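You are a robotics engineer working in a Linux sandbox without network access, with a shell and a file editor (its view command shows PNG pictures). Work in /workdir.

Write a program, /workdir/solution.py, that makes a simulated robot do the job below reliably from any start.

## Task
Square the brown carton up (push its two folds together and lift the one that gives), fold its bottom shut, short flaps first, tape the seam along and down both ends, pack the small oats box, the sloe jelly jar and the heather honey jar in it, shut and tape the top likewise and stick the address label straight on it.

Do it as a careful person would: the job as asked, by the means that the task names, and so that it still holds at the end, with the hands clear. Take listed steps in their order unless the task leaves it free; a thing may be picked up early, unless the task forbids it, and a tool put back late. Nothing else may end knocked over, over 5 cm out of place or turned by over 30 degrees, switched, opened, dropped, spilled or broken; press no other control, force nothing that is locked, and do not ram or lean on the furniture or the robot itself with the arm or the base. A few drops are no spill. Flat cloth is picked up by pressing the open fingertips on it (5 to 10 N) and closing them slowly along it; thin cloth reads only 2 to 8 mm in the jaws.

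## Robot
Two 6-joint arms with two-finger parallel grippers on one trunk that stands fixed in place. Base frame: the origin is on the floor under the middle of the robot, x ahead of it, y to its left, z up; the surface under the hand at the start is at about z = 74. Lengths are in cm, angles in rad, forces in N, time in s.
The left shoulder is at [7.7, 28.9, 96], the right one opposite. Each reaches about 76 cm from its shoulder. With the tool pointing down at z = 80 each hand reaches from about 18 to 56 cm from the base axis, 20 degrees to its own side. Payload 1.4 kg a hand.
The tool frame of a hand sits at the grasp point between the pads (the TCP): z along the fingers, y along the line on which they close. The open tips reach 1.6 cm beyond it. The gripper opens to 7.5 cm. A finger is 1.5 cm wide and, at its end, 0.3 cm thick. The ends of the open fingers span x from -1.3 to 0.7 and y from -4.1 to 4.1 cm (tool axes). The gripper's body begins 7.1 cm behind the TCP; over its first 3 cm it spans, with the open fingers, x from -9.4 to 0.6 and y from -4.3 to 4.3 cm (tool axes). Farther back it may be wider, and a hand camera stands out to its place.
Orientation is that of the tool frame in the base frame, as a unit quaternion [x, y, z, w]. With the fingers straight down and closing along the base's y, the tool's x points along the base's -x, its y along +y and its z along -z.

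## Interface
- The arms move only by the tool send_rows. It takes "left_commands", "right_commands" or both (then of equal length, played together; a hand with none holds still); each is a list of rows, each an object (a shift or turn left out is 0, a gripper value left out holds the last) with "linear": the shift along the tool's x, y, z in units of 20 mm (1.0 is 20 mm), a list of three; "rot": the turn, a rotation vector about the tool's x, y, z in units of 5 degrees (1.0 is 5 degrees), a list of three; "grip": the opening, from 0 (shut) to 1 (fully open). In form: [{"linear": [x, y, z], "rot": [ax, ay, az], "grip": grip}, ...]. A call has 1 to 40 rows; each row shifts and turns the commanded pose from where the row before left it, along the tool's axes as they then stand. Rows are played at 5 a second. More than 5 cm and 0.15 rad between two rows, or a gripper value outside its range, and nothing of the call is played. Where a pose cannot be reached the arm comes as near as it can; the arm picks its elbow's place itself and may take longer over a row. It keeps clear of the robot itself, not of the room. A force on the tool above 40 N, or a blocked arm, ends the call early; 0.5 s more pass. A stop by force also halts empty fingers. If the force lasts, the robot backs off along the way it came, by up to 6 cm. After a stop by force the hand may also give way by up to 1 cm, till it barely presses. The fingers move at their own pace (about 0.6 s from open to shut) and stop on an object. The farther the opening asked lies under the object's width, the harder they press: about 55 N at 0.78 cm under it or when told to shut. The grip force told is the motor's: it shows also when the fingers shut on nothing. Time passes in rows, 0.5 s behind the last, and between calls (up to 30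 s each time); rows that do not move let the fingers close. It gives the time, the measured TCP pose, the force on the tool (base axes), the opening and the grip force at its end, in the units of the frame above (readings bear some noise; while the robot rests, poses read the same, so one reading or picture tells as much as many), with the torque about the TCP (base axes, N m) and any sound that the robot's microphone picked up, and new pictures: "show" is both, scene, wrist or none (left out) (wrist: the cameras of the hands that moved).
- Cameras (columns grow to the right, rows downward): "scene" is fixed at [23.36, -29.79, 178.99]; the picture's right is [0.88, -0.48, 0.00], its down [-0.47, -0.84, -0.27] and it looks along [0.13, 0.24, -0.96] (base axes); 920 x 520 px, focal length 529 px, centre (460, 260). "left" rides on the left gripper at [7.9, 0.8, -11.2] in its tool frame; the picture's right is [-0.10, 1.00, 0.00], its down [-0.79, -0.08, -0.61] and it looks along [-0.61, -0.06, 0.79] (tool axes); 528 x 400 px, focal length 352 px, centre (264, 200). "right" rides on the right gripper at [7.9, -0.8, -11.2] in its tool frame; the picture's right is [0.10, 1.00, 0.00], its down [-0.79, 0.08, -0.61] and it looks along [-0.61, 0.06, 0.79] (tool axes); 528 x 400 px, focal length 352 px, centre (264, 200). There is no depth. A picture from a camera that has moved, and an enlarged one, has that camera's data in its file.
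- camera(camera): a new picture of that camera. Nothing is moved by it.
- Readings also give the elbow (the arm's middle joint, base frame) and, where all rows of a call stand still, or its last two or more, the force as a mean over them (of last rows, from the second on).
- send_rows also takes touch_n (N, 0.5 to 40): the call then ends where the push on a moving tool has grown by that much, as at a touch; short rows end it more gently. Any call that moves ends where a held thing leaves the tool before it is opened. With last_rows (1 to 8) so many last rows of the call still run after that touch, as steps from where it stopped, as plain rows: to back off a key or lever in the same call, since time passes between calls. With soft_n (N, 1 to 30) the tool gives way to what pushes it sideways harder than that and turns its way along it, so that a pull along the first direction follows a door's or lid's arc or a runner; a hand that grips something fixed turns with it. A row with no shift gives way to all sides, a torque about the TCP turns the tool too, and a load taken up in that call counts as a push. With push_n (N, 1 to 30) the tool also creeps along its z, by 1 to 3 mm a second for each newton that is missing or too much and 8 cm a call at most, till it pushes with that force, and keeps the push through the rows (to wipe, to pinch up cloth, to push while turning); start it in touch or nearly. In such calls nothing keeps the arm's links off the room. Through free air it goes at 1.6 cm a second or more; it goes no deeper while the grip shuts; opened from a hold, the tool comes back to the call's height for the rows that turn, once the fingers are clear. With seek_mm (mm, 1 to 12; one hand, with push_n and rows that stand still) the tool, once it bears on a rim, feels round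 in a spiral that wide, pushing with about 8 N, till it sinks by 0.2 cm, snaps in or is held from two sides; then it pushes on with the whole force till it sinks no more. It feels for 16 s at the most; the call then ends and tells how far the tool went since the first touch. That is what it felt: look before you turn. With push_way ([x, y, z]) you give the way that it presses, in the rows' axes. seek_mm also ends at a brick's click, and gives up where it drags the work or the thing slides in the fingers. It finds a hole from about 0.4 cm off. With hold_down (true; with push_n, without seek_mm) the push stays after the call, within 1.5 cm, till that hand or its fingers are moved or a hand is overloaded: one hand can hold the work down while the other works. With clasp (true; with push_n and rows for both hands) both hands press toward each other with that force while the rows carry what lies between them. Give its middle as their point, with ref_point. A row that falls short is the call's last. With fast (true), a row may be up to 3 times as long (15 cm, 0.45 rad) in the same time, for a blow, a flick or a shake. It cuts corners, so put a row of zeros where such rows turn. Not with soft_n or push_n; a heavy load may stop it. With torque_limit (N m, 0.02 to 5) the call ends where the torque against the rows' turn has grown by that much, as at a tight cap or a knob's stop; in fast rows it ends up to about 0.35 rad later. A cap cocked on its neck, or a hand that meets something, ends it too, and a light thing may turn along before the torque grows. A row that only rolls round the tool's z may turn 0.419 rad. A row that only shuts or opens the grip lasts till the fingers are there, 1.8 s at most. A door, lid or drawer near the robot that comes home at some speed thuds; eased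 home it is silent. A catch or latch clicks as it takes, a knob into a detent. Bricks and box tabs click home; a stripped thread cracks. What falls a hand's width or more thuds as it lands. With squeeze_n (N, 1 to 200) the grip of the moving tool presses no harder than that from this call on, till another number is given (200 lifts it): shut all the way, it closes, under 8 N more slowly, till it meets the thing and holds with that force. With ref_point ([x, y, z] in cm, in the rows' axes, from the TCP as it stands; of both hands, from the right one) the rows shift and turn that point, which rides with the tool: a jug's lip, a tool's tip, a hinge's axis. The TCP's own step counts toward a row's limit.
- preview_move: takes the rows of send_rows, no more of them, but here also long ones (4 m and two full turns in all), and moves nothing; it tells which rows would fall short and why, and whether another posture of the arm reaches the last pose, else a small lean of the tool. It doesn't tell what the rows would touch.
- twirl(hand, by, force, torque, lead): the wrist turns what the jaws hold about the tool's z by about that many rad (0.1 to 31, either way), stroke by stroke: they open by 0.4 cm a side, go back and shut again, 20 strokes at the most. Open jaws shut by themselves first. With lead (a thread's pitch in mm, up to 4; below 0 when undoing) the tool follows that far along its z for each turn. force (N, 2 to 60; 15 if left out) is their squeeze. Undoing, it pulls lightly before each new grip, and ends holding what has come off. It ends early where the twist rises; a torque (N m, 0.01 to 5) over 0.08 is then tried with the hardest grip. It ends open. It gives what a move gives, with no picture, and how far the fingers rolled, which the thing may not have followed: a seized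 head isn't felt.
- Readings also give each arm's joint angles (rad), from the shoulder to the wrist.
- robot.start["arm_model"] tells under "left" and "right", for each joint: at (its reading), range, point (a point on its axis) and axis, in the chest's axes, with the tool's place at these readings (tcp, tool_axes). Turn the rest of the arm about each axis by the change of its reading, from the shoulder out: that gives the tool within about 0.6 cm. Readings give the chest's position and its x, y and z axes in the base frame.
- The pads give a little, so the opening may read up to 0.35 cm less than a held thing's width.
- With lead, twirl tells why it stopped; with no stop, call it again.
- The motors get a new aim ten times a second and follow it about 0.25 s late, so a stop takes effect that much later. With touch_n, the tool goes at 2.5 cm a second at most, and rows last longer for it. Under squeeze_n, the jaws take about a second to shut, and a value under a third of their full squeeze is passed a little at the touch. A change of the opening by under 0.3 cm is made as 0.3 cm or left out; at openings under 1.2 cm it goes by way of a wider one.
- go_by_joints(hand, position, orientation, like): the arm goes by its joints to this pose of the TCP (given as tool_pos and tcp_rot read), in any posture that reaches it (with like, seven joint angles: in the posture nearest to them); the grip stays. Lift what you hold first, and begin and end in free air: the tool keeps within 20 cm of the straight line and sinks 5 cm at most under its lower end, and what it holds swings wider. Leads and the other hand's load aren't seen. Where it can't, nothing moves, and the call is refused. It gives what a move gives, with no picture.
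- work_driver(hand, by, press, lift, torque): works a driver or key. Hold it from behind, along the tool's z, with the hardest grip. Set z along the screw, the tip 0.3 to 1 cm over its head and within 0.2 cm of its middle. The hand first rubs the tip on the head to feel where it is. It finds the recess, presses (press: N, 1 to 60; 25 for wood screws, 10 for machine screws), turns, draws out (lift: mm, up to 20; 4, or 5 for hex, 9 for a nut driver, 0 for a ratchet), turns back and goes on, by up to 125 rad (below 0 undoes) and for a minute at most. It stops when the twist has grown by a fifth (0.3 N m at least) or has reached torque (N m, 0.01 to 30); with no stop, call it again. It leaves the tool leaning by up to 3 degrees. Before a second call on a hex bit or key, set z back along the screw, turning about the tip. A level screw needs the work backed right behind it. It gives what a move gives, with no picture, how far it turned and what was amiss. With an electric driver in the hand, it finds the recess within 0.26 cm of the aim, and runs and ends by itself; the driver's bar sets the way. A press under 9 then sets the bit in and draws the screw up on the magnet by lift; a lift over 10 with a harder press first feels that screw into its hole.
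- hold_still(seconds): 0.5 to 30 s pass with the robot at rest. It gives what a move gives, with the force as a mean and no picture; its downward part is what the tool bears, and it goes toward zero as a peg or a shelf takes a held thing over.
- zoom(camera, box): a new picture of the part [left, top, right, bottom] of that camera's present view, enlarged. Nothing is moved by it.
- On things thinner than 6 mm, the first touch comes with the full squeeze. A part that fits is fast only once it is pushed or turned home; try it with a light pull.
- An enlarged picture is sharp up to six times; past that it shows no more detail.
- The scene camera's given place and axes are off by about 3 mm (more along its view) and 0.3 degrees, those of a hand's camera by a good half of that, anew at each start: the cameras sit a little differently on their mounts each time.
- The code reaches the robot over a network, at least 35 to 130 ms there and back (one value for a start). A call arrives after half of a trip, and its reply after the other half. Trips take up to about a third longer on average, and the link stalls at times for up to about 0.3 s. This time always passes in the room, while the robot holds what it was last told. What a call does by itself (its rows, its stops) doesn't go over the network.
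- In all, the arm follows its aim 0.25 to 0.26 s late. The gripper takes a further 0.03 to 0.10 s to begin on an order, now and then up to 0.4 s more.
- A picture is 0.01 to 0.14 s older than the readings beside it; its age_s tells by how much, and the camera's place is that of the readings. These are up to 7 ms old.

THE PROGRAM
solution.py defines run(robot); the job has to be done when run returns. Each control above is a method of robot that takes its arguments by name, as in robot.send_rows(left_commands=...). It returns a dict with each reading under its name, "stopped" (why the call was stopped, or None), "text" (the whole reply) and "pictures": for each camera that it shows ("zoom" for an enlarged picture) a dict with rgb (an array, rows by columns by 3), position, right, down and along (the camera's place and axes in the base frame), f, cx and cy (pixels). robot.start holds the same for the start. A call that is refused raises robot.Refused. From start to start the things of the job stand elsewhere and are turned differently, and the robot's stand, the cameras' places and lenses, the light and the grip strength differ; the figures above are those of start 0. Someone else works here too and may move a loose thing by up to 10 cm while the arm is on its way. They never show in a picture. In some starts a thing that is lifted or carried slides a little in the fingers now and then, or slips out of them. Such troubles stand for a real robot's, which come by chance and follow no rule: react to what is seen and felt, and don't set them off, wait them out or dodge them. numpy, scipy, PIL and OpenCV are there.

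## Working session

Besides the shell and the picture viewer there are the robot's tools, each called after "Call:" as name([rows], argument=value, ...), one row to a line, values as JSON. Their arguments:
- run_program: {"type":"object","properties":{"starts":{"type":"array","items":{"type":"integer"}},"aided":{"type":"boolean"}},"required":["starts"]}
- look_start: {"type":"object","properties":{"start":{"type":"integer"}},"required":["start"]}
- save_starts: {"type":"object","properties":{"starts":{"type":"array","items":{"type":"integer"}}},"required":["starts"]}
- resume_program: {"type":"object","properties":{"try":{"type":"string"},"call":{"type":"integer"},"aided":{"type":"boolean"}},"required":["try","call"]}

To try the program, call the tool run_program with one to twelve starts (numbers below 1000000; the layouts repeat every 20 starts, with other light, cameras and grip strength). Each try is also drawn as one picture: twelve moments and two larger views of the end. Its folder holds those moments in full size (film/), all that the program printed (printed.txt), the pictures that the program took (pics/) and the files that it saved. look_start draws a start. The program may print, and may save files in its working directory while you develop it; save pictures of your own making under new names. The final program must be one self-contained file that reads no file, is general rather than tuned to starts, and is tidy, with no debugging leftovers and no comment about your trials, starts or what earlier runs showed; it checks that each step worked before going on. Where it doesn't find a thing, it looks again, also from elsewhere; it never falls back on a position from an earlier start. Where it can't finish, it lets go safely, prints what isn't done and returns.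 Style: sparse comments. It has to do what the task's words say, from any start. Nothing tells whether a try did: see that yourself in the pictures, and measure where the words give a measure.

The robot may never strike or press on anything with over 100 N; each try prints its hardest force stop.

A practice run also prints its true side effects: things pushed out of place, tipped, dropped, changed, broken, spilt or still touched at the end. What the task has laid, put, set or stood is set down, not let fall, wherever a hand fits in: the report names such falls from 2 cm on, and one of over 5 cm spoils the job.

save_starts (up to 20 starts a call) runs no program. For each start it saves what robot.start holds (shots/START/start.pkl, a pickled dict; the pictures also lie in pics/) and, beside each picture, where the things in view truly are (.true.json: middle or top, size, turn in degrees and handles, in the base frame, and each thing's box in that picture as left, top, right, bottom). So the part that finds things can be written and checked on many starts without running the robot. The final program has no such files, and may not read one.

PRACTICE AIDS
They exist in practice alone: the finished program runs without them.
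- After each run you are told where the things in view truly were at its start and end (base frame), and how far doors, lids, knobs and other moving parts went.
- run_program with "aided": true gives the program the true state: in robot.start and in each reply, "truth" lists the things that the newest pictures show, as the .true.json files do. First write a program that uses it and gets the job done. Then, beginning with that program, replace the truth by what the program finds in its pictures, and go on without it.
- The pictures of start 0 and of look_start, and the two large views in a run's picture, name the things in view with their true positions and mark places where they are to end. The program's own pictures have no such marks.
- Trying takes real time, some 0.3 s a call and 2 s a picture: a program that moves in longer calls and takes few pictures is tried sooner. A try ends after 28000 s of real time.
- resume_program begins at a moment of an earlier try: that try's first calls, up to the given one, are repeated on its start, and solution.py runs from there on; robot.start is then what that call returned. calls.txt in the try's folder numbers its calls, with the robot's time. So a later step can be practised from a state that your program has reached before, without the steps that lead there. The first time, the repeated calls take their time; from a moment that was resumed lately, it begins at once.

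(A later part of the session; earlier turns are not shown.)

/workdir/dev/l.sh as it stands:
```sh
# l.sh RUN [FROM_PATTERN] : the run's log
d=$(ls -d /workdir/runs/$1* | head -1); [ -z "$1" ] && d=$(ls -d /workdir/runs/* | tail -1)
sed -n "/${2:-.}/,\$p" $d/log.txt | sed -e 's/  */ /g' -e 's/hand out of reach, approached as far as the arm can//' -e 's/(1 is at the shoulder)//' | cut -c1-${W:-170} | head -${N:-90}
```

```bash
cd /workdir/dev; cat s_carry.py s_open.py
```

```text
# ---------------------------------------------------------------- carrying things

GOODS = {"oats": vec(9, 5, 3.6), "sloe": vec(5.2, 5.2, 6.2), "honey": vec(5.2, 5.2, 6.2)}
ROLLER, WHEEL, WEIGHT = vec(22.9, -3.35, 2.9), 1.25, vec(11, 1, 2.9)
GRIP = pose((4.5, 0, 2.0), axes(vec(math.sin(rad(18)), 0, -math.cos(rad(18))), x=X))
GUN = vec((-4.5, 0, 2.9, 1.7), (-1.5, 0, 2.9, 1.7), (12.8, 2.6, 2.9, 3.0),
          *[(12.8 + 3.3 * math.cos(a), 2.6 + 3.3 * math.sin(a), w, 2.1) for a in np.radians(np.arange(0, 360, 45)) for w in (1.7, 4.1)],
          *[(u, v, w, 1.3) for u, v in ((23.2, -3.35), (20.5, -1.5), (18, -2.5)) for w in (1.2, 4.6)])
OATS, POT = vec(*[(x, y, 1.8, 2.0) for x in (-2.9, 0, 2.9) for y in (-0.8, 0.8)]), vec((0, 0, 2.2, 2.7), (0, 0, 4.0, 2.7))
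# The balls that a thing fills, its width in the jaws, the squeeze, its weight and where that acts.
LOADS = {"oats": (OATS, 5.0, 15, 1.5, 1.8 * Z), "sloe": (POT, 4.9, 25, 1.5, 3 * Z), "honey": (POT, 4.9, 25, 1.5, 3 * Z), "gun": (GUN, 2.4, 200, 5.0, WEIGHT)}


def holding(name, tilt, roll=0):
    """The tool's pose in the frame of one of the goods."""
    return tip((0, 0, GOODS[name][2] - 2.3), turn(X, rad(roll)) @ turn(Y, rad(tilt)) @ DOWN, vec(-0.5, 0, 1.4))


def turns_of(name):
    return [pose(R=turn(Z, rad(k))) for k in {"oats": (0, 180), "gun": (0,)}.get(name, range(0, 360, 15))]


class Carrier(Folder):
    def grasp(self, hand, name, x, holds, blocks):
        """Of (cost, hold) pairs, the best for the thing at x: its room, its turn about the thing and the hold."""
        variants = []
        for (cost, hold), spin in itertools.product(holds, turns_of(name)):
            T = on_table(x) @ spin @ hold
            tried = sum(gap(T, F)[0] < 2.5 and gap(T, F)[1] < 0.2 for F in self.missed)
            variants.append((cost + abs(solve(hand, T)[0][5]) / 4 + tried, [T, backed(T, 3.5, 1.5)], spin, hold))
        room, (_, _, spin, hold) = pick(hand, variants, blocks, opening=OPENING if name in GOODS else 6.0)
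        return room, spin, hold

    def bear(self, hand, name, hold):
        cloud, _, _, weight, centre = LOADS[name]
        self.held[hand] = name, hold
        self.load[hand], self.weight[hand] = np.column_stack([apply(inv(hold), cloud[:, :3]), cloud[:, 3]]), [(weight * Z, apply(inv(hold), centre))]

    def unload(self, hand):
        self.held[hand], self.load[hand], self.weight[hand] = None, (), ()

    def take(self, hand, name, holds, true_hold=None):
        """Picks a thing up. A `true_hold` is what the shutting jaws turn it to."""
        _, width, squeeze, _, _ = LOADS[name]
        for _ in range(4):
            before = self.places[name]
            room, spin, hold = self.grasp(hand, name, before, holds, self.around(name) + self.carton.blocks())
            print('   take', name, round(room, 1))  #D
            self.travel(**{hand: ease(hand, backed(on_table(before) @ spin @ hold, 4, 3))}, grips={hand: OPENING})
            self.find(name, hand)
            x = self.places[name]
            x[2] = before[2] + (wrap(x[2] - before[2], math.pi if name == "oats" else 2 * math.pi) if len(turns_of(name)) < 3 else 0)
            if math.dist(x[:2], before[:2]) < 2 and abs(x[2] - before[2]) < 0.2:
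                break
        else:
            raise Amiss(f"the {name} does not lie still")
        T = on_table(x) @ spin @ hold
        self.go(hand, ease(hand, backed(T, 3.5, 1.5)), speed=10)
        self.settle(hand, ease(hand, backed(T, 3.5, 1.5)), tries=1)
        self.go(hand, pose(T[:3, 3] - backed(T, 3.2, 1.3)[:3, 3]) @ self.aim[hand], speed=8)
        self.missed.append(T)
        if self.miss(hand, T)[2] < -2:
            raise Amiss(f"the hand does not get down to the {name}")
        self.settle(hand, T)
        self.jaws(hand, 0, squeeze_n=squeeze)
        show(self, 'gripped', (hand,))  #D
        if abs(self.width(hand) - width) > 0.8:
            raise Amiss(f"the {name} is not in the jaws")
        self.taken, self.missed = self.at(hand), []
        self.bear(hand, name, hold if true_hold is None else true_hold)
        del self.things[name], self.places[name]
        self.go(hand, [self.bearing(hand, T), self.bearing(hand, ease(hand, backed(T, 0, 5)))], speed=8)

    def check_hold(self, hand):
        """Sees how the thing sits in the jaws now."""
        name, hold = self.held[hand]
        layer, parts = LOOKS[name][:2]
        views, tool = [self.view(hand)], self.at(hand)
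        if name == "gun":
            layer, parts = "brown", HANDLE + disc((12.8, 2.6, 2.9), 10.7, 4.8) + slab(ROLLER, (2.4, 2.4, 4.8))
            views += self.views_of(apply(tool @ inv(hold), ROLLER), 36, [OTHER[hand]])
        slid = lambda x: pose(x[:3], Rotation.from_rotvec(x[3:]).as_matrix()) @ inv(hold)
        x, doubt, share = fit(views, lambda x: [(tool @ slid(x) @ frame, size) for frame, size in parts], np.zeros(6),
                              (1.3, 0.25, 0.8, 0.025, 0.12 if name == "gun" else 0.08, 0.025), layer, (2.5, 2, 1.2, 0.7, 0.4))
        print('   in hand', name, x[:3], np.degrees(x[3:]).round(1), round(share, 2))  #D
        if share > 0.25:
            self.bear(hand, name, inv(slid(x)))
        return self.held[hand][1]

    def put(self, hand, x):
        """Sets what the hand holds down on the table."""
        name, hold = self.held[hand]
        self.travel(**{hand: ease(hand, backed(on_table(x) @ hold, 0, 7))})
        T = ease(hand, on_table(x) @ self.check_hold(hand))
        self.go(hand, self.bearing(hand, backed(T, 0, 1.5)), speed=7)
        self.settle(hand, backed(T, 0, 1.5), tries=1)
        self.shift(hand, -1.8 * Z, speed=4)
        self.go(hand, backed(T, 0, -0.3), speed=4)
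        self.jaws(hand, min(OPENING, self.width(hand) + 3))
        self.unload(hand)
        self.note(name, vec(*x))
        self.go(hand, ease(hand, backed(T, 4, 3)), speed=10)
        self.find(name, hand)


# ---------------------------------------------------------------- squaring the carton up

FACING, STILTS, UPRIGHT = rad(-77), 12.6, 5.45
NOTCHES = 0.74, 0.86, 0.62, 0.98, 0.7, 0.55, 0.8, 1.1
SHUT = dict.fromkeys(SIDE, 0)


def folds(flat):
    e, n = level(flat.a)
    front = flat.wall("front")[0] * [1, 1, 0] + TABLE * Z
    return front - LONG * e, front + (LONG + 2 * SHORT) * e, e, n


def swung(P, e, angle):
    """The right hand's pose once the fold that it pushes at P has swung up to this angle."""
    rise = lambda a: (2 * SHORT - min(1.5, (a - 2) / 40)) * (e * math.cos(rad(a)) + Z * math.sin(rad(a)))
    return tip(apply(P, TIP) + rise(angle) - rise(2), turn(np.cross(Z, e), rad(min(angle / 4, 12))) @ P[:3, :3])


def opening_hands(flat, blocks, edge):
    """The room and the first pose of each hand, whose fingertips have to rest on the table."""
    A, C, e, n = folds(flat)
    lefts, rights = [], []
    for aside, s, lean in itertools.product((0, -3.3, 3.3), (-1, 1), (0.5, 0.36)):
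        cost = abs(aside) / 8 + 2 * (0.5 - lean)
        L, R = (tip(p + aside * n + 0.5 * Z, axes(k * lean * e - Z, x=s * n)) for p, k in ((A - 2 * e, 1), (C + 2.5 * e, -1)))
        lefts.append((cost + max(0, edge + 2 - apply(L, TIP)[0]), [L, pose(1.5 * e) @ L, backed(L, 0, 6)]))
        rights.append((cost + max(0, edge + 2 - apply(R, TIP)[0]), [R, pose(-2.5 * e) @ swung(R, e, 55), pose(-2.5 * e) @ swung(R, e, 108)]))
    found = pick("left", lefts, blocks, 3.5, opening=0.5), pick("right", rights, blocks, 3.5, opening=1.5)
    return min(room - cost for room, (cost, _) in found), *(way[0] for _, (_, way) in found)


def best_place(carton, needs, effort):
    """Of the places to lay the carton, the one where the least of these measures of room is greatest."""
    here, angle, yaw = carton.wall("front")[0][:2], carton.angle, azimuth(carton.a)
    places = [(0.0, *here, yaw)]
    for x, y, k in itertools.product(np.arange(28, 58, 2.5), np.arange(-32.5, 1, 2.5), np.radians(np.arange(-108, -53, 9))):
        places.append((effort + math.dist(here, (x, y)) / 30 + abs(wrap(k - yaw)), x, y, k))
    best = -99.0, carton
    for cost, x, y, k in sorted(places):
        room, place = 2.1, lying((x, y), k, angle) if cost else carton
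        if room - cost <= best[0]:
            break
        for need in needs:
            if room - cost > best[0]:
                room = min(room, (found := need(place)), 1.05 + 0.3 * found)
        if room - cost > best[0]:
            best = room - cost, place
    print('   place', round(best[0], 1), best[1].wall('front')[0][:2], round(deg(azimuth(best[1].a))), best[1] is carton)  #D
    return best[1]


def laid(carton):
    return on_table((*carton.wall("front")[0][:2], azimuth(carton.a)))


def raising(carton, goal, tilt, roll, slant):
    """Poses and openings of the right hand as it takes the upper flap and stands the carton up on its far end."""
    a, n = level(carton.a)
    edge = carton.wall("back")[0] + (HINGE["back"] + FLAP) * carton.u + BOARD / 2 * Z + 1 * a
    length, high = HINGE["back"] + FLAP + STILTS, edge[2] - TABLE
    start = edge + length * n - high * Z
    end = goal.wall("front")[0] * [1, 1, 0] + TABLE * Z + (start - carton.wall("front")[0]) @ a * goal.a
    spin, peak = wrap(azimuth(goal.a) - azimuth(a)), deg(math.atan2(length - 4, high))

    def grasp(s, up, pitch, opening, deep=4.0, off=0.0, lift=0.0):
        a, n = level(turn(Z, s * spin) @ carton.a)
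        up, pitch = rad(up), rad(pitch)
        at = start + s * (end - start) + (high * math.sin(up) - length * math.cos(up)) * n + (length * math.sin(up) + high * math.cos(up) + lift) * Z
        z, over = n * math.cos(pitch) - Z * math.sin(pitch), n * math.sin(pitch) + Z * math.cos(pitch)
        return tip(at + deep * z + (opening / 2 - off) * over, axes(z - math.tan(rad(slant)) * a, y=roll * over))
    openings = [min(OPENING, 4 * math.tan(rad(tilt * k)) + 0.9) for k in (1, 0.75, 0.5, 0.25, 0)]
    reach = [grasp(0, 0, tilt, OPENING, deep, 2.3) for deep in (-2.5, 1)]
    scoop = [grasp(0, tilt * k / 4, tilt, w) for k, w in enumerate(openings)]
    peak = max(peak, tilt + 2)
    lift = [grasp(0.1, peak, peak, 0, lift=1), grasp(1, peak, peak, 0, lift=1), grasp(1, peak + 4, peak + 2, 0, lift=-0.5),
            grasp(1, 76, 70, 0, lift=-0.5), grasp(1, 90, 80, 0, lift=-0.3)]
    return reach, scoop, lift


def raising_hand(carton, goal, blocks):
    variants = []
    for tilt, roll, slant in itertools.product((45, 55), (1, -1), (0, 20, -20)):
        plan = raising(carton, goal, tilt, roll, slant)
        variants.append(((tilt - 45) / 30 + abs(slant) / 60, plan[0] + plan[1][::4] + plan[2][:2], plan))
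    return pick("right", variants, blocks, opening=6.0)


class Opener(Seer):
    def fixed(self):
        return self.around(*GOODS)

    def site(self, x, y):
        """The nearest place where the carton has room to stand and turn."""
        grid = sorted(itertools.product(np.arange(self.edge + 8.5, 52, 0.5), np.arange(-30, 1, 0.5)), key=lambda p: math.dist(p, (x, y)))
        return vec(*next((p for p in grid if clearance(vec((*p, TABLE + 6, 15.5), (*p, TABLE + 20, 15.5)), self.fixed()) > 0), grid[0]))

    def lying_room(self, place, blocks):
        """The robot's stand juts out over the table, low enough to stop the rising flaps."""
        return min(clearance(place.cloud(), blocks), clearance(place.cloud(), [STAND]) + 0.5, place.wall("front")[0][0] - self.edge - 6)

    def flat_spot(self, blocks, effort=1.1):
        """Where the flat carton leaves the hands room to open it."""
        return best_place(self.carton, [lambda c: self.lying_room(c, blocks) + 0.5, lambda c: opening_hands(c, blocks, self.edge)[0]], effort)

    def raising_spot(self, tube, hands):
        """Where to these hands can take the opened carton, so that it can be stood up."""
        blocks, goal = self.around(), standing(self.bench, FACING, STILTS, tube.angle)
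        carrying = lambda c: min(margin(h, laid(c) @ inv(laid(tube)) @ T, blocks) for h, way in hands.items() for T in way)
        return best_place(tube, [lambda c: self.lying_room(c, blocks), carrying, lambda c: raising_hand(c, goal, blocks)[0]], 0.6)

    def slide(self, hand, way, press, mend=0.0):
        """Fingertips pressed on a thing draw it along."""
        pull = 0.4 * press * (way[-1] - way[0])[:3, 3] / max(2, gap(way[0], way[-1])[0])
        self.go(hand, [backed(way[0], 0, 1), pushing(hand, way[0], -0.6 * press * Z)], speed=4)
        way = [backed(T, 0, max(0, -self.miss(hand, way[0])[2])) for T in way]
        show(self, 'pressed', (hand,))  #D
        self.go(hand, [pushing(hand, T, pull - press * Z) for T in way], speed=6)
        show(self, 'slid', (hand,))  #D
        self.shift(hand, np.clip(self.miss(hand, way[-1]), -mend, mend) * [1, 1, 0], speed=7)
        self.go(hand, [pushing(hand, self.at(hand), -2 * Z), ease(hand, backed(self.at(hand), 0, 5))], speed=8)

    def drag(self, goal):
        start, end = laid(self.carton), laid(goal)
        places = [blend(start, pose(1.3 * unit(end[:3, 3] - start[:3, 3] + 1e-6)) @ end, s) for s in np.linspace(0, 1, 5)]
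        variants = [(math.hypot(along - 7.5, aside) / 6 + abs(tilt) / 60, [T @ tip((along, aside, 1), turn(Z, rad(k)) @ turn(Y, rad(tilt)) @ DOWN) for T in places])
                    for along in (7.5, 4, 11) for aside in (0, -3.5, 3.5) for k in range(0, 360, 45) for tilt in (0, 15, -15, -30, -42)]
        room, (_, way) = pick("right", variants, self.around(), enough=4, opening=OPENING)
        print('   drag', round(room, 1), way[0][:3,2].round(2), goal.wall('front')[0][:2], round(deg(azimuth(goal.a))))  #D
        self.park("left")
        self.approach(right=backed(way[0], 0, 4), grips={"right": OPENING})
        self.slide("right", way, 8, mend=2.0)
        self.carton = goal
        self.park()
        self.look(loose=3.0, bend=0.01)

    def push_open(self, notch):
        """On each hand one fingertip rests on the table, which sets the other one's corner at the height of the notch in its fold.
        Both push, and the right one lifts."""
        A, C, e, n = folds(self.carton)
        _, L, R = opening_hands(self.carton, self.around(), self.edge)
        gauge = lambda T, height: height / abs(T[2, 1]) - 0.65
        self.approach(left=backed(L, 0, 5), right=backed(R, 0, 5), grips={"left": gauge(L, 0.35), "right": gauge(R, notch)}, squeeze_n=200)
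        self.move(left=[backed(L, 0, 0.8), pushing("left", backed(L, 0, -0.3), -4 * Z)], right=[backed(R, 0, 0.8), pushing("right", backed(R, 0, -0.3), -4 * Z)], speed=4)
        along = lambda hand: apply(self.at(hand), TIP) @ e
        span = lambda: along("right") - along("left")
        L, R = (pose(way * e + (self.at(h)[2, 3] - T[2, 3]) * Z) @ T for h, T, way in (("left", L, 1.5), ("right", R, -2.2)))
        show(self, 'table')  #D
        for force in (3, 7):
            self.move(left=pushing("left", L, force * e - (3 + force) * Z), right=pushing("right", R, -force * e - 4 * Z), speed=5)
            L, R = (pose((along(h) - apply(T, TIP) @ e) * e) @ T for h, T in (("left", L), ("right", R)))
            print('   touch', round(span(), 1), apply(self.at('right'), TIP), apply(self.at('left'), TIP))  #D
        before, low = span(), self.at("right")[2, 3]

        def press(steps, moves=None):
            line = lambda a: unit(2 * LONG * e + 2 * SHORT * (e * math.cos(rad(a)) + Z * math.sin(rad(a))))
            steps = list(zip(steps, moves or [np.eye(4)] * len(steps)))
            self.move(left=[pushing("left", D @ L, D[:3, :3] @ (F * e - (F - 1 if F < 5 else 4 + 0.6 * F) * Z)) for (a, F), D in steps], speed=7,
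                      right=[pushing("right", D @ swung(R, e, a), -F * D[:3, :3] @ line(a)) for (a, F), D in steps])
            print('   open', round(before - span(), 1), apply(self.at('right'), TIP), apply(self.at('left'), TIP))  #D
        press([(0, 11), (4, 16), (10, 21), (18, 21), (28, 16), (42, 11)])
        tube, moved = lying(apply(L, TIP) + (LONG + 0.5) * e + ((A - apply(L, TIP)) @ n) * n, azimuth(e), rad(42)), np.eye(4)
        rise = self.at("right")[2, 3] - low
        if rise > 4.5 and math.hypot(2 * SHORT - before + span(), rise) > 13.2:
            press([(55, 8), (68, 5.5), (90, 4), (108, 3)])
            goal = self.raising_spot(tube, {"left": [L, backed(L, 3, 3)], "right": [swung(R, e, 108)]})
            moves = [blend(laid(tube), laid(goal), s) @ inv(laid(tube)) for s in np.linspace(0, 1, 6)]
            if goal is not tube:
                press([(105, 3.2)] * 6, moves)
            tube, moved = goal, moves[-1]
        P, e = self.at("right"), tube.a
        self.move(left=[moved @ backed(L, 1, 1.5), moved @ backed(L, 3, 5)], right=[ease("right", pose(d * e + up * Z) @ P) for d, up in ((7, 2.5), (15, 3))], speed=10)
        self.carton = tube
        self.park()
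        self.look(*(lying(tube.wall("front")[0], azimuth(e), rad(a)) for a in (42, 20, 2, 65)), loose=3.0, shear=0.2, bend=0.02)

    def stand_up(self, goal):
        """The jaws close lightly while the flap turns into line with them, or the carton would slide away."""
        before = self.carton
        room, (_, _, (reach, scoop, lift)) = raising_hand(before, goal, self.around())
        print('   stand room', round(room, 1))  #D
        self.park("left", clear=np.vstack([goal.cloud(), *(balls("right", T) for T in reach + lift)]))
        self.approach(right=reach[0], grips={"right": OPENING})
        self.go("right", [reach[1], scoop[0]], speed=8)
        if PEEK: self.peek()  #D
        self.jaws("right", 0, squeeze_n=6)
        self.go("right", scoop[1:], speed=5)
        self.nip("right")
        show(self, 'pinch', ('right',))  #D
        self.maybe = [goal, before]
        self.go("right", [ease("right", T) for T in lift], speed=8)
        self.carton = goal
        self.let_go("right", opening=5)
        self.park("right")

    def nip(self, *hands):
        self.play({h: [self.aim[h]] * 3 for h in hands}, dict.fromkeys(hands, 0), squeeze_n=25)
        if not all(0.12 < self.width(h) < 0.9 for h in hands):
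            print('   ! pinch width', [self.width(h) for h in hands])  #D
            raise Amiss("the fingers do not hold one flap")

    def let_go(self, *hands, opening=3.0):
        self.play({h: [self.at(h)] * 2 for h in hands}, dict.fromkeys(hands, opening))
        self.move(**{h: ease(h, backed(self.aim[h], 4.5)) for h in hands}, speed=10)
```

```bash
cd /workdir/dev; cat s_look.py job.py
```

```text
# ---------------------------------------------------------------- looking about

UNSEEN = [block(pose((55, -20, TABLE)), (80, 150, 20)), block(pose((75, -20, TABLE)), (50, 150, 56))]
HOME = vec(0.56, 0.3, 1.5, 1.31, 1.56, 0.56)
SKEW_SPREAD = np.r_[np.radians([0.7, 1, 1.3, 2, 1.2, 4]), 0.6, 0.6, 0.5]


def carried(pic, T):
    return {**pic, "position": apply(T, pic["position"]), **{key: T[:3, :3] @ pic[key] for key in ("right", "down", "along")}}


def skewed(hand, p):
    """Joint offsets p[:6], with the foot moved so that the tool at home is off by p[6:]."""
    moved = chain(hand, HOME, np.r_[p[:6], 0, 0, 0])[0] - chain(hand, HOME, AS_READ)[0]
    return np.r_[p[:6], p[6:] - moved[:3, 3]]


def vantages(hand, target, distances, slopes):
    """Poses, with their joint readings, that have the target in the free part of the hand's picture."""
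    eye, camera = mount(hand)
    for slope, around, roll in itertools.product(np.radians(slopes), *[np.radians(np.arange(0, 360, 20))] * 2):
        back = heading(around) * math.cos(slope) + Z * math.sin(slope)
        R = axes(-back, x=heading(roll)) @ turn(X, -0.27) @ camera.T
        for distance in distances:
            T = tip(target + distance * back, R, eye)
            q, room = solve(hand, T)
            if room > 0.12 and q[0] > -1.2:
                yield T, q


def hidden(eye, points, cloud):
    """The share of the points that the balls hide from this eye."""
    rays, centres = points - eye, cloud[:, :3] - eye
    along = rays @ centres.T / np.linalg.norm(rays, axis=1)[:, None]
    return ((centres ** 2).sum(1) - along ** 2 < (cloud[:, 3] + 1.5) ** 2).any(1).mean()


def varied(carton, x):
    rise = SHORT * (math.sin(x[3]) - math.sin(carton.angle)) * carton.b[2]
    return Carton(pose(carton.o + vec(x[0], x[1], rise), turn(Z, x[2]) @ carton.T[:3, :3]), x[3], zip(HINGE, x[4:]), carton.lower)


def track(views, guess, loose=2.0, shear=0.03, bend=0.15):
    """The carton as the views show it, the share of its outline that was met and its doubt in cm."""
    start = vec(0, 0, 0, guess.angle, *guess.flaps.values())
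    x, doubt, share = fit(views, lambda x: varied(guess, x).panels().values(), start, [loose, loose, loose / 15, shear] + [bend] * 4, "brown",
                          (1.5 * loose, loose, 1.2, 0.7, 0.4))
    return varied(guess, x), share, max(doubt[:4] * (1, 1, 11, 7))


def hunt(views, guess, count=4):
    """The places and turns on the table at which the most of this carton would be brown in the views."""
    points = np.unique((guess.cloud()[:, :3] - guess.o).round(), axis=0)[::2]
    places, found = guess.o + vec(*itertools.product(*[np.arange(-24, 25, 2)] * 2, [0])), []
    for k in np.radians(np.arange(-84, 91, 12)):
        p, score = places[:, None] + points @ turn(Z, k).T, 0
        for view in views:
            uv = np.nan_to_num(project(view.pic, p))
            score += (view.clear(uv, (p - view.eye) @ view.pic["along"]) * (view.read("brown", uv) - 0.6)).mean(1)
        found.append((score.max(), guess.but(pose(places[score.argmax()], turn(Z, k) @ guess.T[:3, :3]))))
    return [carton for _, carton in sorted(found, key=lambda f: -f[0])[:count]]


class Seer(Mover):
    def __init__(self, robot):
        super().__init__(robot)
        self.grey, self.places, self.rim, self.maybe, self.missed, self.slack = {}, {}, [], [], [], 0.03
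        self.scene = robot.start["pictures"]["scene"]

    def view(self, camera, box=None, pic=None):
        pic = pic or self.picture(camera, box)
        if camera not in self.grey:
            self.grey[camera] = table_colour([pic, self.robot.start["pictures"][camera]])
        grown = lambda cloud, by: cloud + vec(0, 0, 0, by)
        hiding = np.vstack([grown(self.cloud(h)[:2 * len(FINGER)], 0.35) if h == camera else grown(self.cloud(h), 1.3) for h in SIDE])
        if camera in SIDE:
            pic = carried(pic, self.at(camera) @ inv(self.reading(camera)))
        view = View(pic, self.grey[camera], hiding)
        view.hide([BODY])
        view.hide(self.rim, 0, 99)
        view.hand = camera if camera in SIDE else None
        if view.hand:
            view.tool, view.q = self.at(camera), solve(camera, self.at(camera))[0]
            view.cover[300:] = 0
        return view

    def views_of(self, target, span, hands=SIDE):
        """An enlarged scene picture round the target, and one of each hand that has it before its camera."""
        views, size = [], vec(*self.scene["rgb"].shape[1::-1])
        middle = project(self.scene, target)
        half = size / size[1] * min(size[1], self.scene["f"] * span / ((target - self.scene["position"]) @ self.scene["along"])) / 2
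        if (np.abs(middle - size / 2) < size / 2 + 10).all():
            middle = np.clip(middle, half, size - half)
            views.append(self.view("scene", [*(middle - half), *(middle + half)]))
        for hand in hands:
            eye, camera = mount(hand)
            x, y, z = camera.T @ (apply(inv(self.at(hand)), target) - eye)
            if 8 < z < 60 and abs(x) < 0.75 * z + span / 8 and abs(y + 0.15 * z) < 0.42 * z + span / 8:
                views.append(self.view(hand))
        return views

    def vantage(self, hand, target, distances, price, other, slopes=(85, 70, 55, 42)):
        blocks = self.around() + (self.carton.blocks() if self.carton else [])
        variants = [(price(T, q), T) for T, q in vantages(hand, target, distances, slopes)]
        for _, T in sorted(variants, key=lambda v: v[0]):
            if margin(hand, T, blocks, self.width(hand), self.load[hand], other=other + vec(0, 0, 0, 3)) > 3:
                return T
        return self.at(hand)

    def watch(self, targets, distances, shown, hands=SIDE):
        """Takes the hands to where each sees its target and hides little of the `shown` points from the scene camera."""
        at = {h: self.at(h) for h in SIDE}
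        for h in hands:
            here = solve(h, at[h])[0]
            price = lambda T, q: 4 * hidden(self.scene["position"], shown, balls(h, T)) + 0.25 * np.linalg.norm(q - here) - SIDE[h] * (T[1, 3] - targets[h][1]) / 60
            at[h] = self.vantage(h, targets[h], distances, price, self.cloud(OTHER[h], at[OTHER[h]]))
        self.travel(**{h: at[h] for h in hands})

    def park(self, *hands, facing=None, clear=np.zeros((0, 4))):
        """Takes idle hands out of the way, to where they watch the carton, if need be from a given side."""
        carton, at = self.carton, {h: self.at(h) for h in SIDE}
        shown, work = carton.cloud()[::3, :3], np.array([[*carton.o[:2], TABLE + 20, 17]])
        for h in hands or SIDE:
            here = solve(h, at[h])[0]
            price = lambda T, q: (5 * hidden(self.scene["position"], shown, balls(h, T)) + 0.2 * np.linalg.norm(q - here) + 0.4 * abs(q[4] - 1.57)
                                  + max(0, 26 - SIDE[h] * (T[1, 3] - carton.o[1])) / 8 + max(0, 6 - between(balls(h, T), work)) / 2
                                  + (0 if facing is None else 8 * max(0, 0.7 - unit(apply(T, mount(h)[0]) - carton.o) @ facing)))
            at[h] = self.vantage(h, carton.o, (36, 44, 52), price, np.vstack([self.cloud(OTHER[h], at[OTHER[h]]), clear]), (62, 48, 35, 24))
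        self.travel(**{h: at[h] for h in hands or SIDE})

    def glance(self, *guesses, loose=2.0, **spreads):
        """The likeliest of these guesses at the carton, as seen from where the hands are; None if that is unclear."""
        guesses = guesses or [self.carton]
        self.views = self.views_of(guesses[0].o, 50)
        spreads = {"shear": self.slack, **spreads}
        found = [track(self.views, guess, loose, **spreads) for guess in guesses] if self.views else [(None, 0, 9)]
        carton, share, doubt = max(found, key=lambda f: f[1])
        self.report(carton, [f[1] for f in found], doubt)  #D
        return carton if share > 0.4 and doubt < 0.3 else None

    def look(self, *guesses, hands=SIDE, **spreads):
        """Finds the carton again, if need be from elsewhere and far from where it should be."""
        guesses = guesses or self.maybe or [self.carton]
        if guesses is self.maybe:
            spreads["loose"] = 3.0
        found = self.glance(*guesses, **spreads)
        self.carton = found or guesses[0]
        if not found and hands:
            self.park(*hands)
            found = self.glance(*guesses, **spreads)
        if not found:
            views = [self.view(camera) for camera in ("scene", *SIDE)]
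            starts = [start for guess in guesses for start in hunt(views, guess)]
            carton, share, doubt = max((track(views, start, **{**spreads, "loose": 3.0}) for start in starts), key=lambda f: f[1])
            print('   wide search', share, doubt)  #D
            found = self.glance(carton, **spreads) or (carton if share > 0.35 else None)
        if not found:
            raise Amiss("the carton is not where or as it should be")
        self.carton, self.maybe = found, []
        return found

    def approach(self, left=None, right=None, **how):
        """Travels to the carton, and makes sure that it still lies as it did."""
        self.travel(left, right, **how)
        before = self.carton
        seen = self.glance(loose=1.0, bend=0.05)
        if not seen and self.views and track(self.views, before, 0.3)[1] < 0.2:
            raise Amiss("the carton has been moved")
        if seen:
            self.carton = before.but(seen.T, seen.angle)
            if np.abs(self.carton.cloud() - before.cloud()).max() > 2.2:
                raise Amiss("the carton has been moved")

    def find(self, name, hand, near=None):
        """Looks for a thing where it was, and then everywhere. The hand's own camera has the last word."""
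        layer, parts = LOOKS[name][:2]
        near = self.places[name] if near is None else near
        target = vec(*near[:2], TABLE + 4)
        for k in range(4):
            if k:
                self.watch({hand: target}, (20 + 8 * k,), target[None], [hand])
            views = self.views_of(target, 40, [hand]) if k < 2 else [self.view(camera) for camera in ("scene", *SIDE)]
            for view in views:
                view.hide([part for other, x in self.places.items() if other != name for part in lay(x, LOOKS[other][3])], 0)
                view.hide([part for part in self.carton.panels().values() if part[0][2, 3] > TABLE + 3], 0)
            x = spot(views, name, [(c - 14, c + 14) for c in near[:2]] if k < 2 else EVERYWHERE) if views else None
            if x is not None:
                for own in [v for v in views if v.hand == hand and k == 0 and name != "label"]:
                    finer, doubt, share = fit([own], lambda x: lay(x, parts), x, (1, 1, 0.1), layer, (1.2, 0.7, 0.4))
                    x = finer if share > 0.4 else x
                self.report_thing(name, x, k)  #D
                return self.note(name, x)
        raise Failed(f"the {name} was not found again")

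    def note(self, name, x):
        self.places[name] = x
        self.things[name] = [block(frame, size, 2.4 if LOOKS[name][3] is JAR else 0) for frame, size in lay(x, LOOKS[name][3])]

    def calibrate(self, views, flat):
        """Looks at the flat carton from many postures, to learn how far the arms lie off their readings."""
        target, used = apply(on_table(flat), 7.5 * X), {h: [] for h in SIDE}
        for _ in range(5):
            at = {h: self.at(h) for h in SIDE}
            for h in SIDE:
                price = lambda T, q: 0.3 * np.linalg.norm(q - HOME) - min((np.linalg.norm((q - p) * (1.5, 1.5, 1.5, 1, 1, 0.6)) for p in used[h]), default=0)
                at[h] = self.vantage(h, target, (28, 36, 44), price, self.cloud(OTHER[h], at[OTHER[h]]))
                used[h].append(solve(h, at[h])[0])
            self.travel(**at)
            views += [self.view(h) for h in SIDE]
        self.watch({h: target for h in SIDE}, (40, 48), np.array([frame[:3, 3] for frame, _ in lying(flat, flat[2], 0).panels().values()]))
        views += self.views_of(target, 55)
        skew = lambda x, h: skewed(h, x[3:12] if h == "left" else x[12:])
        warp = lambda x, v: v.tool @ inv(chain(v.hand, v.q, skew(x, v.hand))[0]) if v.hand else np.eye(4)
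        x, doubt, share = fit(views, lambda x: lay(x, LOOKS["flat"][1]), np.r_[flat, np.zeros(18)], np.r_[1, 1, 0.1, SKEW_SPREAD, SKEW_SPREAD],
                              "brown", (6, 4, 3, 2, 1.2, 0.7, 0.4), warp=warp)
        print('   calibrated', share, np.degrees(x[3:9]).round(1), x[9:12], np.degrees(x[12:18]).round(1), x[18:])  #D
        for view in views:
            view.pic = carried(view.pic, inv(warp(x, view)))
            view.eye = view.pic["position"]
        aims = {h: as_read(h, self.aim[h]) for h in SIDE}
        SKEW.update({h: skew(x, h) for h in SIDE})
        self.aim = {h: as_true(h, aims[h]) for h in SIDE}
        return x[:3]

    def survey(self):
        self.things["unseen"] = UNSEEN
        table = vec(*itertools.product(range(25, 70, 8), range(-65, 30, 8), [TABLE]))
        rounds = [{"left": vec(x, left, TABLE), "right": vec(x, right, TABLE)} for x, left, right in ((42, 15, -60), (58, 5, -35), (30, 20, -55), (55, 25, -65))]
        views, flat = [], None
        for targets in rounds:
            self.watch(targets, (40, 48), table)
            views += [self.view(camera) for camera in ("scene", *SIDE)]
            flat = spot([v for v in views if not v.hand], "flat")
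            if flat is not None:
                break
        else:
            raise Failed("the flat carton was not found")
        flat = self.calibrate(views, flat)
        self.carton, fresh = lying(flat, flat[2], rad(2)), views
        for targets in rounds[1:] + [None]:
            for view in fresh:
                view.hide(lay(flat, LOOKS["flat"][1]) + [part for name, x in self.places.items() for part in lay(x, LOOKS[name][3])], 0.3)
            for name in ("leaflet", "label", "gun", *GOODS):
                x = None if name in self.places else spot(views, name, ((45, 90), (-70, 30)) if name == "leaflet" else EVERYWHERE)
                if x is not None:
                    self.note(name, x)
                    for view in views:
                        view.hide(lay(x, LOOKS[name][3]), 0.3)
            missing = [name for name in ("leaflet", "label", "gun", *GOODS) if name not in self.places]
            if not missing or not targets:
                break
            self.watch(targets, (32, 40), table)
            fresh = [self.view(camera) for camera in ("scene", *SIDE)]
            views = views + fresh
        if set(missing) - {"leaflet"}:
            raise Failed("not found: " + ", ".join(missing))
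        self.things["unseen"] = UNSEEN[1:] if missing else []
        near, left = table_edge(views, 0, np.arange(44, 11, -0.5)), table_edge(views, 1, np.arange(22, 60, 0.5))
        self.edge = near - 1.5 if near else 16.0
        self.rim = [(pose((self.edge + 0.7, y, TABLE - 2)), vec(3, 10, 4)) for y in range(-65, 40, 10)] if near else []
        self.end = left or max(self.places[name][1] for name in GOODS) + 3


# ---------------------------------------------------------------- getting about

OTHER = {"left": "right", "right": "left"}


def joint_path(hand, way, step=3.0):
    qs = [np.clip(solve(hand, T)[0], LOW, HIGH) for T in way]
    path = [chain(hand, qs[0])[0]]
    for a, b in zip(qs, qs[1:]):
        n = max(1, math.ceil(np.abs(b - a) @ (30, 30, 22, 14, 10, 7) / step))
        path += [chain(hand, a + (b - a) * (i + 1) / n)[0] for i in range(n)]
    return path


def backed(T, by, up=0.0):
    return pose(T[:3, 3] - by * T[:3, 2] + up * Z, T[:3, :3])


def pick(hand, variants, blocks, enough=2.0, **how):
    """Of (cost, poses, ...) variants, the one with the best of room and cost, after its room."""
    best = -99.0, -99.0, variants[0]
    for variant in sorted(variants, key=lambda v: v[0]):
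        room = enough
        for T in variant[1]:
            if room - variant[0] <= best[0]:
                break
            room = min(room, margin(hand, T, blocks, **how))
        if room - variant[0] > best[0]:
            best = room - variant[0], room, variant
    return best[1:]


class Mover(Rig):
    """Finds ways for the hands round what stands on the table."""

    def __init__(self, robot):
        super().__init__(robot)
        self.things, self.carton, self.held = {}, None, dict.fromkeys(SIDE)
        self.load, self.weight = {h: () for h in SIDE}, {h: () for h in SIDE}

    def around(self, *skip):
        return [b for name, parts in self.things.items() if name not in skip for b in parts]

    def cloud(self, hand, T=None):
        return balls(hand, self.at(hand) if T is None else T, self.width(hand), self.load[hand])

    def bearing(self, hand, T, *loads):
        return pushing(hand, T, *self.weight[hand], *loads) if self.weight[hand] or loads else T

    def route(self, hand, goal, opening, other):
        start, blocks = self.at(hand), self.around() + (self.carton.blocks() if self.carton else [])
        room = lambda T: margin(hand, T, blocks, opening, self.load[hand], other=other)
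        ends = room(start), room(goal)

        def lack(way, worst):
            most = -9.0
            for T in joint_path(hand, [start] + way)[1:-1]:
                far = [gap(T, E)[0] + 6 * gap(T, E)[1] for E in (start, goal)]
                most = max(most, min(2.0, *(e - 0.3 + 0.25 * d for e, d in zip(ends, far))) - room(T))
                if most >= worst:
                    break
            return most

        def ways():
            yield [goal]
            off = lambda T, back, up: ease(hand, backed(T, back, up), spare=0.1)
            steps = (3, 3), (0, 6), (7, 0), (6, 8), (0, 14), (8, 18)
            for one, two in sorted(((p, q) for p in steps for q in steps), key=lambda pq: sum(pq[0] + pq[1])):
                yield [off(start, *one), off(goal, *two), goal]
            luck = np.random.default_rng(0)
            for _ in range(120):
                q = (solve(hand, start)[0] + solve(hand, goal)[0]) / 2 + luck.normal(0, 0.4, 6) - vec(0.1, 0.3, 0, 0, 0, 0)
                one, two = (steps[i] for i in luck.integers(0, 4, 2))
                yield [off(start, *one), chain(hand, np.clip(q, LOW + 0.15, HIGH - 0.15))[0], off(goal, *two), goal]
        best = 99.0, None
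        for way in ways():
            short = lack(way, best[0])
            if short < best[0]:
                best = short, way
            if short <= 0:
                break
        return best

    def travel(self, left=None, right=None, grips=None, speed=24.0, tries=2, **options):
        """Takes one hand or both through free air."""
        goals = {h: T for h, T in (("left", left), ("right", right)) if T is not None}
        grips = grips or {}
        wide = {h: max(self.width(h), grips.get(h) or 0) for h in goals}
        plans = []
        for order in [list(goals), list(goals)[::-1]][:len(goals)]:
            at, plan = {h: self.at(h) for h in SIDE}, {}
            for h in order:
                plan[h] = self.route(h, goals[h], wide[h], self.cloud(OTHER[h], at[OTHER[h]]))
                at[h] = goals[h]
            plans.append((max(short for short, _ in plan.values()), {h: way for h, (_, way) in plan.items()}))
            if plans[-1][0] <= 0:
                break
        short, ways = min(plans, key=lambda p: p[0])
        if short > 0: print('   ! tight way', round(short,1), *[(h,min((why(h,T,self.around()+(self.carton.blocks() if self.carton else []),wide[h],self.load[h],other=self.cloud(OTHER[h])) for T in joint_path(h,[self.at(h)]+w)),key=lambda t:float(t.split(':')[1]))) for h,w in ways.items()])  #D
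        paths = {h: self.by_joints(h, [self.at(h)] + way, speed) for h, way in ways.items()}
        together = len(paths) == 2 and all(
            between(*(self.cloud(h, p[min(i, len(p) - 1)]) for h, p in paths.items())) > 1.5 for i in range(max(map(len, paths.values()))))
        for part in [paths] if together else [{h: p} for h, p in paths.items()]:
            if not self.play({h: [self.bearing(h, T) for T in p] for h, p in part.items()}, grips, **options):
                if tries == 1:
                    raise Amiss("a way was out of reach")
                return self.travel(left, right, grips, speed, tries - 1, **options)

    def rise(self, by=6.0, hands=SIDE):
        self.move(**{h: self.bearing(h, ease(h, backed(self.at(h), 0, by))) for h in hands}, speed=10)
```

```bash
cd /workdir/dev; N=45 W=150 ./l.sh 140_start82 "^-- ck 1 "; echo ------; N=70 W=150 ./l.sh 140_start92 "^-- ck 5 "; cat off.py | head -60
```

```text
-- ck 1 call 28 real 56
== prepare () t49
 look#21 sl [0.71] d0.32 o[ 35.2 -21. 74.6] yaw-87 th2 err[-0.6 -0.4] 0 th-0 flaps nan 0 nan -0 / -0 0 0 -0
 look#24 slr [0.61] d0.13 o[ 35.2 -21. 74.6] yaw-87 th2 err[-0.7 0. ] 0 th-1 flaps nan 0 0 -0 / 0 0 -0 -0
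 sites [ 38. -13.] [35. -9.] 12.5 45.0
 place 0.4 [33. -7.5] -90 False
 move sloe [21.08 11.94 0. ] [27. 17.5 -1.05]
 take sloe 2.0
 found sloe k0 0.69 true[22.2 13.4 77.1] yaw87.0 tilt0 err[-1. -0.] -0
 [67.3] gripped | l [21. 13.3 79.2] e[0.1 0. 0.1] r0.3 F[0 0 2] w5.13
 in hand sloe [ 0.02 0. -0.05] [-0. -0. -0.] 0.79
 found sloe k0 0.71 true[28.4 17.5 77.1] yaw27.0 tilt0 err[-1.1 -0.1] -0
 move honey [35.25 7.15 0. ] [32. 27.5 -0.35]
 take honey 2.0
 found honey k0 0.69 true[35.9 7. 77.1] yaw-150.0 tilt0 err[-0.8 -0.1] -0
 [85.8] gripped | l [34.5 7.2 79.1] e[ 0. -0. 0.4] r0.4 F[-3 -1 1] w5.16
 in hand honey [-0.25 0.02 -0.03] [ 0. 0. -0.] 0.45
FAILED the honey was not found again
------
-- ck 5 call 147 real 262
== shut_short () t207
 look#75 slr [0.6] d0.12 o[ 42.4 -13.9 86.6] yaw-74 th89 err[0.4 0.8] 0 th4 flaps -1 1 0 1 / -6 5 6 -1
 rake right 0.8 0.1
 pinch left 0.9
 look#78 slr [0.79] d0.16 o[ 42.4 -13.9 86.6] yaw-74 th89 err[-0.2 0.6] 0 th3 flaps -1 1 0 1 / -6 1 7 -1
 look#81 slr [0.7] d0.18 o[ 43.8 -14.3 86.6] yaw-67 th86 err[-0. 0.6] 1 th2 flaps -1 1 -1 1 / -6 5 6 -2
 AMISS the carton has been moved
== shut_short () t225
 look#84 slr [0.68 0.73 0.62 0.61 0.62 0.59 0.6 0.6 0.57] d0.11 o[ 43.8 -14.3 86.6] yaw-67 th86 err[0. 0.5] 2 th3 flaps -1 1 -1 1 / -1 3 4 -1
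 pinch front 0.0
 look#87 slr [0.62] d0.17 o[ 43.8 -14.3 86.6] yaw-67 th86 err[-0.1 0.4] 2 th3 flaps -1 1 -1 1 / 1 2 4 -1
 ! stop 238.4 out of reach ['left : row 9 (row 9: the arm would meet the other arm; short by 0.4 cm and 0.035 rad)']
 ! stop 239.2 stopped in row 1 (left hand): the arm was blocked (arm near the other arm); the commanded pose is now the meas []
 AMISS stopped in row 1 (left hand): the arm was blocked (arm near the other arm); the commanded pose is no
== shut_short () t246
 look#90 slr [0.5 0.5 0.47 0.44 0.43 0.39 0.41 0.41 0.39] d0.13 o[ 45.3 -14.4 86.6] yaw-54 th72 err[-0.5 0.6] 5 th5 flaps -1 -2 -1 1 / 3 -4 8 -1
 pinch front 0.3
 look#93 slr [0.65] d0.13 o[ 45.4 -14.4 86.6] yaw-54 th72 err[-0.5 0.4] 1 th2 flaps -1 -2 -1 1 / 2 -6 6 -1
 ! stop 260.0 out of reach ['left : row 8 (row 8: the arm would meet the other arm; short by 0.9 cm and 0.087 rad)']
 ! stop 260.7 stopped in row 1 (left hand): the arm was blocked (arm near the other arm); the commanded pose is now the meas ['left : row 1 (row 1: th
 AMISS stopped in row 1 (left hand): the arm was blocked (arm near the other arm); the commanded pose is no
== shut_short () t267
 look#96 slr [0.52 0.49 0.49 0.54 0.51 0.49 0.42 0.42 0.4 ] d0.13 o[ 46.6 -14.4 86.6] yaw-48 th69 err[0. 0.6] 2 th3 flaps -2 -2 -1 1 / -2 3 5 0
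 pinch front 0.3
 look#99 slr [0.74] d0.13 o[ 46.6 -14.4 86.6] yaw-48 th69 err[-0.2 0.4] 0 th1 flaps -2 -2 -1 1 / -1 1 4 -1
 ! stop 281.1 out of reach ['left : row 8 (row 8: the arm would meet the other arm; short by 0.6 cm and 0.052 rad)']
 look#102 slr [0.6] d0.13 o[ 43.1 -17.8 86.6] yaw-54 th72 err[-0.1 0.6] 0 th3 flaps -1 -0 -1 1 / -2 3 6 -1
 look#105 slr [0.61] d0.13 o[ 43.1 -17.8 86.6] yaw-54 th72 err[-0.1 0.6] 0 th3 flaps -1 -0 -1 1 / -2 3 6 -1
 shear [1.4 2. 1. ]
 look#108 slr [0.71] d0.12 o[ 43.1 -17.8 86.6] yaw-54 th72 err[-0.3 0.5] 0 th1 flaps -1 -0 -1 1 / -1 1 5 -1
 ! pinch width [0.0, 0.3]
 AMISS the fingers do not hold one flap
== shut_short () t303
 look#111 slr [0.44 0.42 0.43 0.46 0.45 0.5 0.41 0.39 0.35] d0.12 o[ 44.9 -18.5 86.6] yaw-41 th68 err[0.6 0.5] 4 th-3 flaps -1 -0 -1 1 / -5 -11 60 8
 pinch front -2.1
 look#114 slr [0.51] d0.15 o[ 44.9 -18.5 86.6] yaw-41 th68 err[0.4 0.5] 3 th-3 flaps -1 -0 -1 1 / -5 -11 60 7
 ! pinch width [0.0]
 AMISS the fingers do not hold one flap
== shut_short () t316
 look#117 slr [0.6 0.61 0.6 0.6 0.61 0.6 0.48 0.47 0.48] d0.10 o[ 45. -19. 86.6] yaw-39 th70 err[-0.2 0.2] 0 th2 flaps -1 -0 0 1 / 0 0 6 -0
 pinch front -0.9
 look#120 slr [0.71] d0.10 o[ 45. -19. 86.6] yaw-39 th70 err[-0.2 0.2] 0 th2 flaps -1 -0 0 1 / 0 -0 5 -0
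 ! pinch width [0.0]
 AMISS the fingers do not hold one flap
 ! tight way 0.0 ('left', 'stand:1.3') ('right', 'j3:4.6')
== shut_short () t336
 look#123 slr [0.58 0.57 0.56 0.58 0.58 0.57 0.46 0.45 0.44] d0.11 o[ 45.4 -19.3 86.6] yaw-39 th72 err[-0.1 0.2] 0 th1 flaps -1 -0 0 1 / -1 1 4 0
 pinch front -1.3
 look#126 slr [0.68] d0.11 o[ 45.4 -19.3 86.6] yaw-39 th72 err[-0.1 0.2] 0 th1 flaps -1 -0 0 1 / -1 1 4 0
 ! pinch width [0.0]
 AMISS the fingers do not hold one flap
== shut_short () t349
 look#129 slr [0.56 0.5 0.51 0.56 0.53 0.53 0.45 0.41 0.44] d0.12 o[ 45.8 -19.4 86.6] yaw-39 th73 err[-0.1 0.2] 0 th1 flaps -1 -0 0 1 / -1 1 3 1
 pinch front -1.2
 look#132 slr [0.56] d0.13 o[ 45.8 -19.4 86.6] yaw-39 th73 err[-0.1 0.2] 0 th1 flaps -1 -0 0 1 / -1 1 3 1
 ! tight way 0.8 ('right', 'other:-2.9')
 ! stop 375.8 stopped in row 4 (left hand): the arm was blocked (arm near the other arm); the commanded pose is now the meas ['the right forearm leant
 AMISS stopped in row 4 (left hand): the arm was blocked (arm near the other arm); the commanded pose is no
 ! stop 377.9 out of reach ['left : row 1 (row 1: the arm would meet the other arm; short by 0.3 cm and 0.0 rad)']
FAILED stopped in row 4 (left hand): the arm was blocked (arm near the other arm); the commanded pose is now the measured one
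import glob,os,sys,pickle,time,json
SRC='kin rig body job see s_look s_open s_flaps s_carry s_tape s_pack s_label s_job dbg'.split()
exec(''.join(open(f'/workdir/dev/{f}.py').read() for f in SRC)); print=say
from PIL import Image
def load(f):
    p=json.load(open(f[:-4]+'.json')); p={k:(np.array(v) if isinstance(v,list) else v) for k,v in p.items()}
    p['rgb']=np.array(Image.open(f).convert('RGB')); return p
def save(im,name='z'): Image.fromarray(im).save(f'/workdir/pics/{name}.jpg',quality=88)
def rundir(r): return glob.glob('/workdir/runs/%s*'%(r if '_' in str(r) else '%03d_'%int(r)))[0]
def blank():
    j=Job.__new__(Job); j.things,j.places,j.held,j.missed={}, {}, dict.fromkeys(SIDE),[]; j.load,j.weight={h:() for h in SIDE},{h:() for h in SIDE}; return j
def layout(n):
    tr,edge,end=pickle.load(open('/workdir/dev/layouts.pkl','rb'))[n]
    j=blank(); j.edge,j.end=edge,end
    for k,x in tr.items():
        if k=='flat': j.carton=lying(x,x[2],rad(2))
        else: j.note(k,x)
    return j
def at_ck(r,k):
    R=pickle.load(open(rundir(r)+f'/ck_{k}.pkl','rb')); j=blank(); j.__dict__.update(thaw(R['mem'])); SKEW.update(R['skew']); return j
def logged(r):
    d=rundir(r); L=pickle.load(open(d+'/log.pkl','rb'))
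    fs=sorted(glob.glob(d+'/pics/*.png'),key=lambda f:int(os.path.basename(f).split('_')[0]))[-len(L):]
    return list(zip(fs,L))
def grid(ims,cols,w):
    h=int(w*ims[0].shape[0]/ims[0].shape[1]); ims=[cv2.resize(i,(w,h),interpolation=cv2.INTER_AREA) for i in ims]
    while len(ims)%cols: ims.append(0*ims[0])
    save(np.vstack([np.hstack(ims[i:i+cols]) for i in range(0,len(ims),cols)]))
def views_at(r, idx, j):
    LG=logged(r); out=[]
    for i in idx:
        f,l=LG[i-1]; SKEW.update(l['skew']); j.last=l['last']; out.append(j.view(l['cam'],pic=load(f)))
    return out
def overlay(view, parts, layer=None):
    im=view.pic['rgb'].copy() if layer is None else np.repeat((255*getattr(view,layer)).astype(np.uint8)[...,None],3,2)
    im=np.ascontiguousarray(im); _,_,uv,_,_=view.outline(*boxes(parts))
    for p in uv: cv2.circle(im,(int(p[0]),int(p[1])),2,(0,255,0),-1)
    return cv2.resize(im,(528,400)) if im.shape[1]==528 else cv2.resize(im[:,116:804],(528,400))
```

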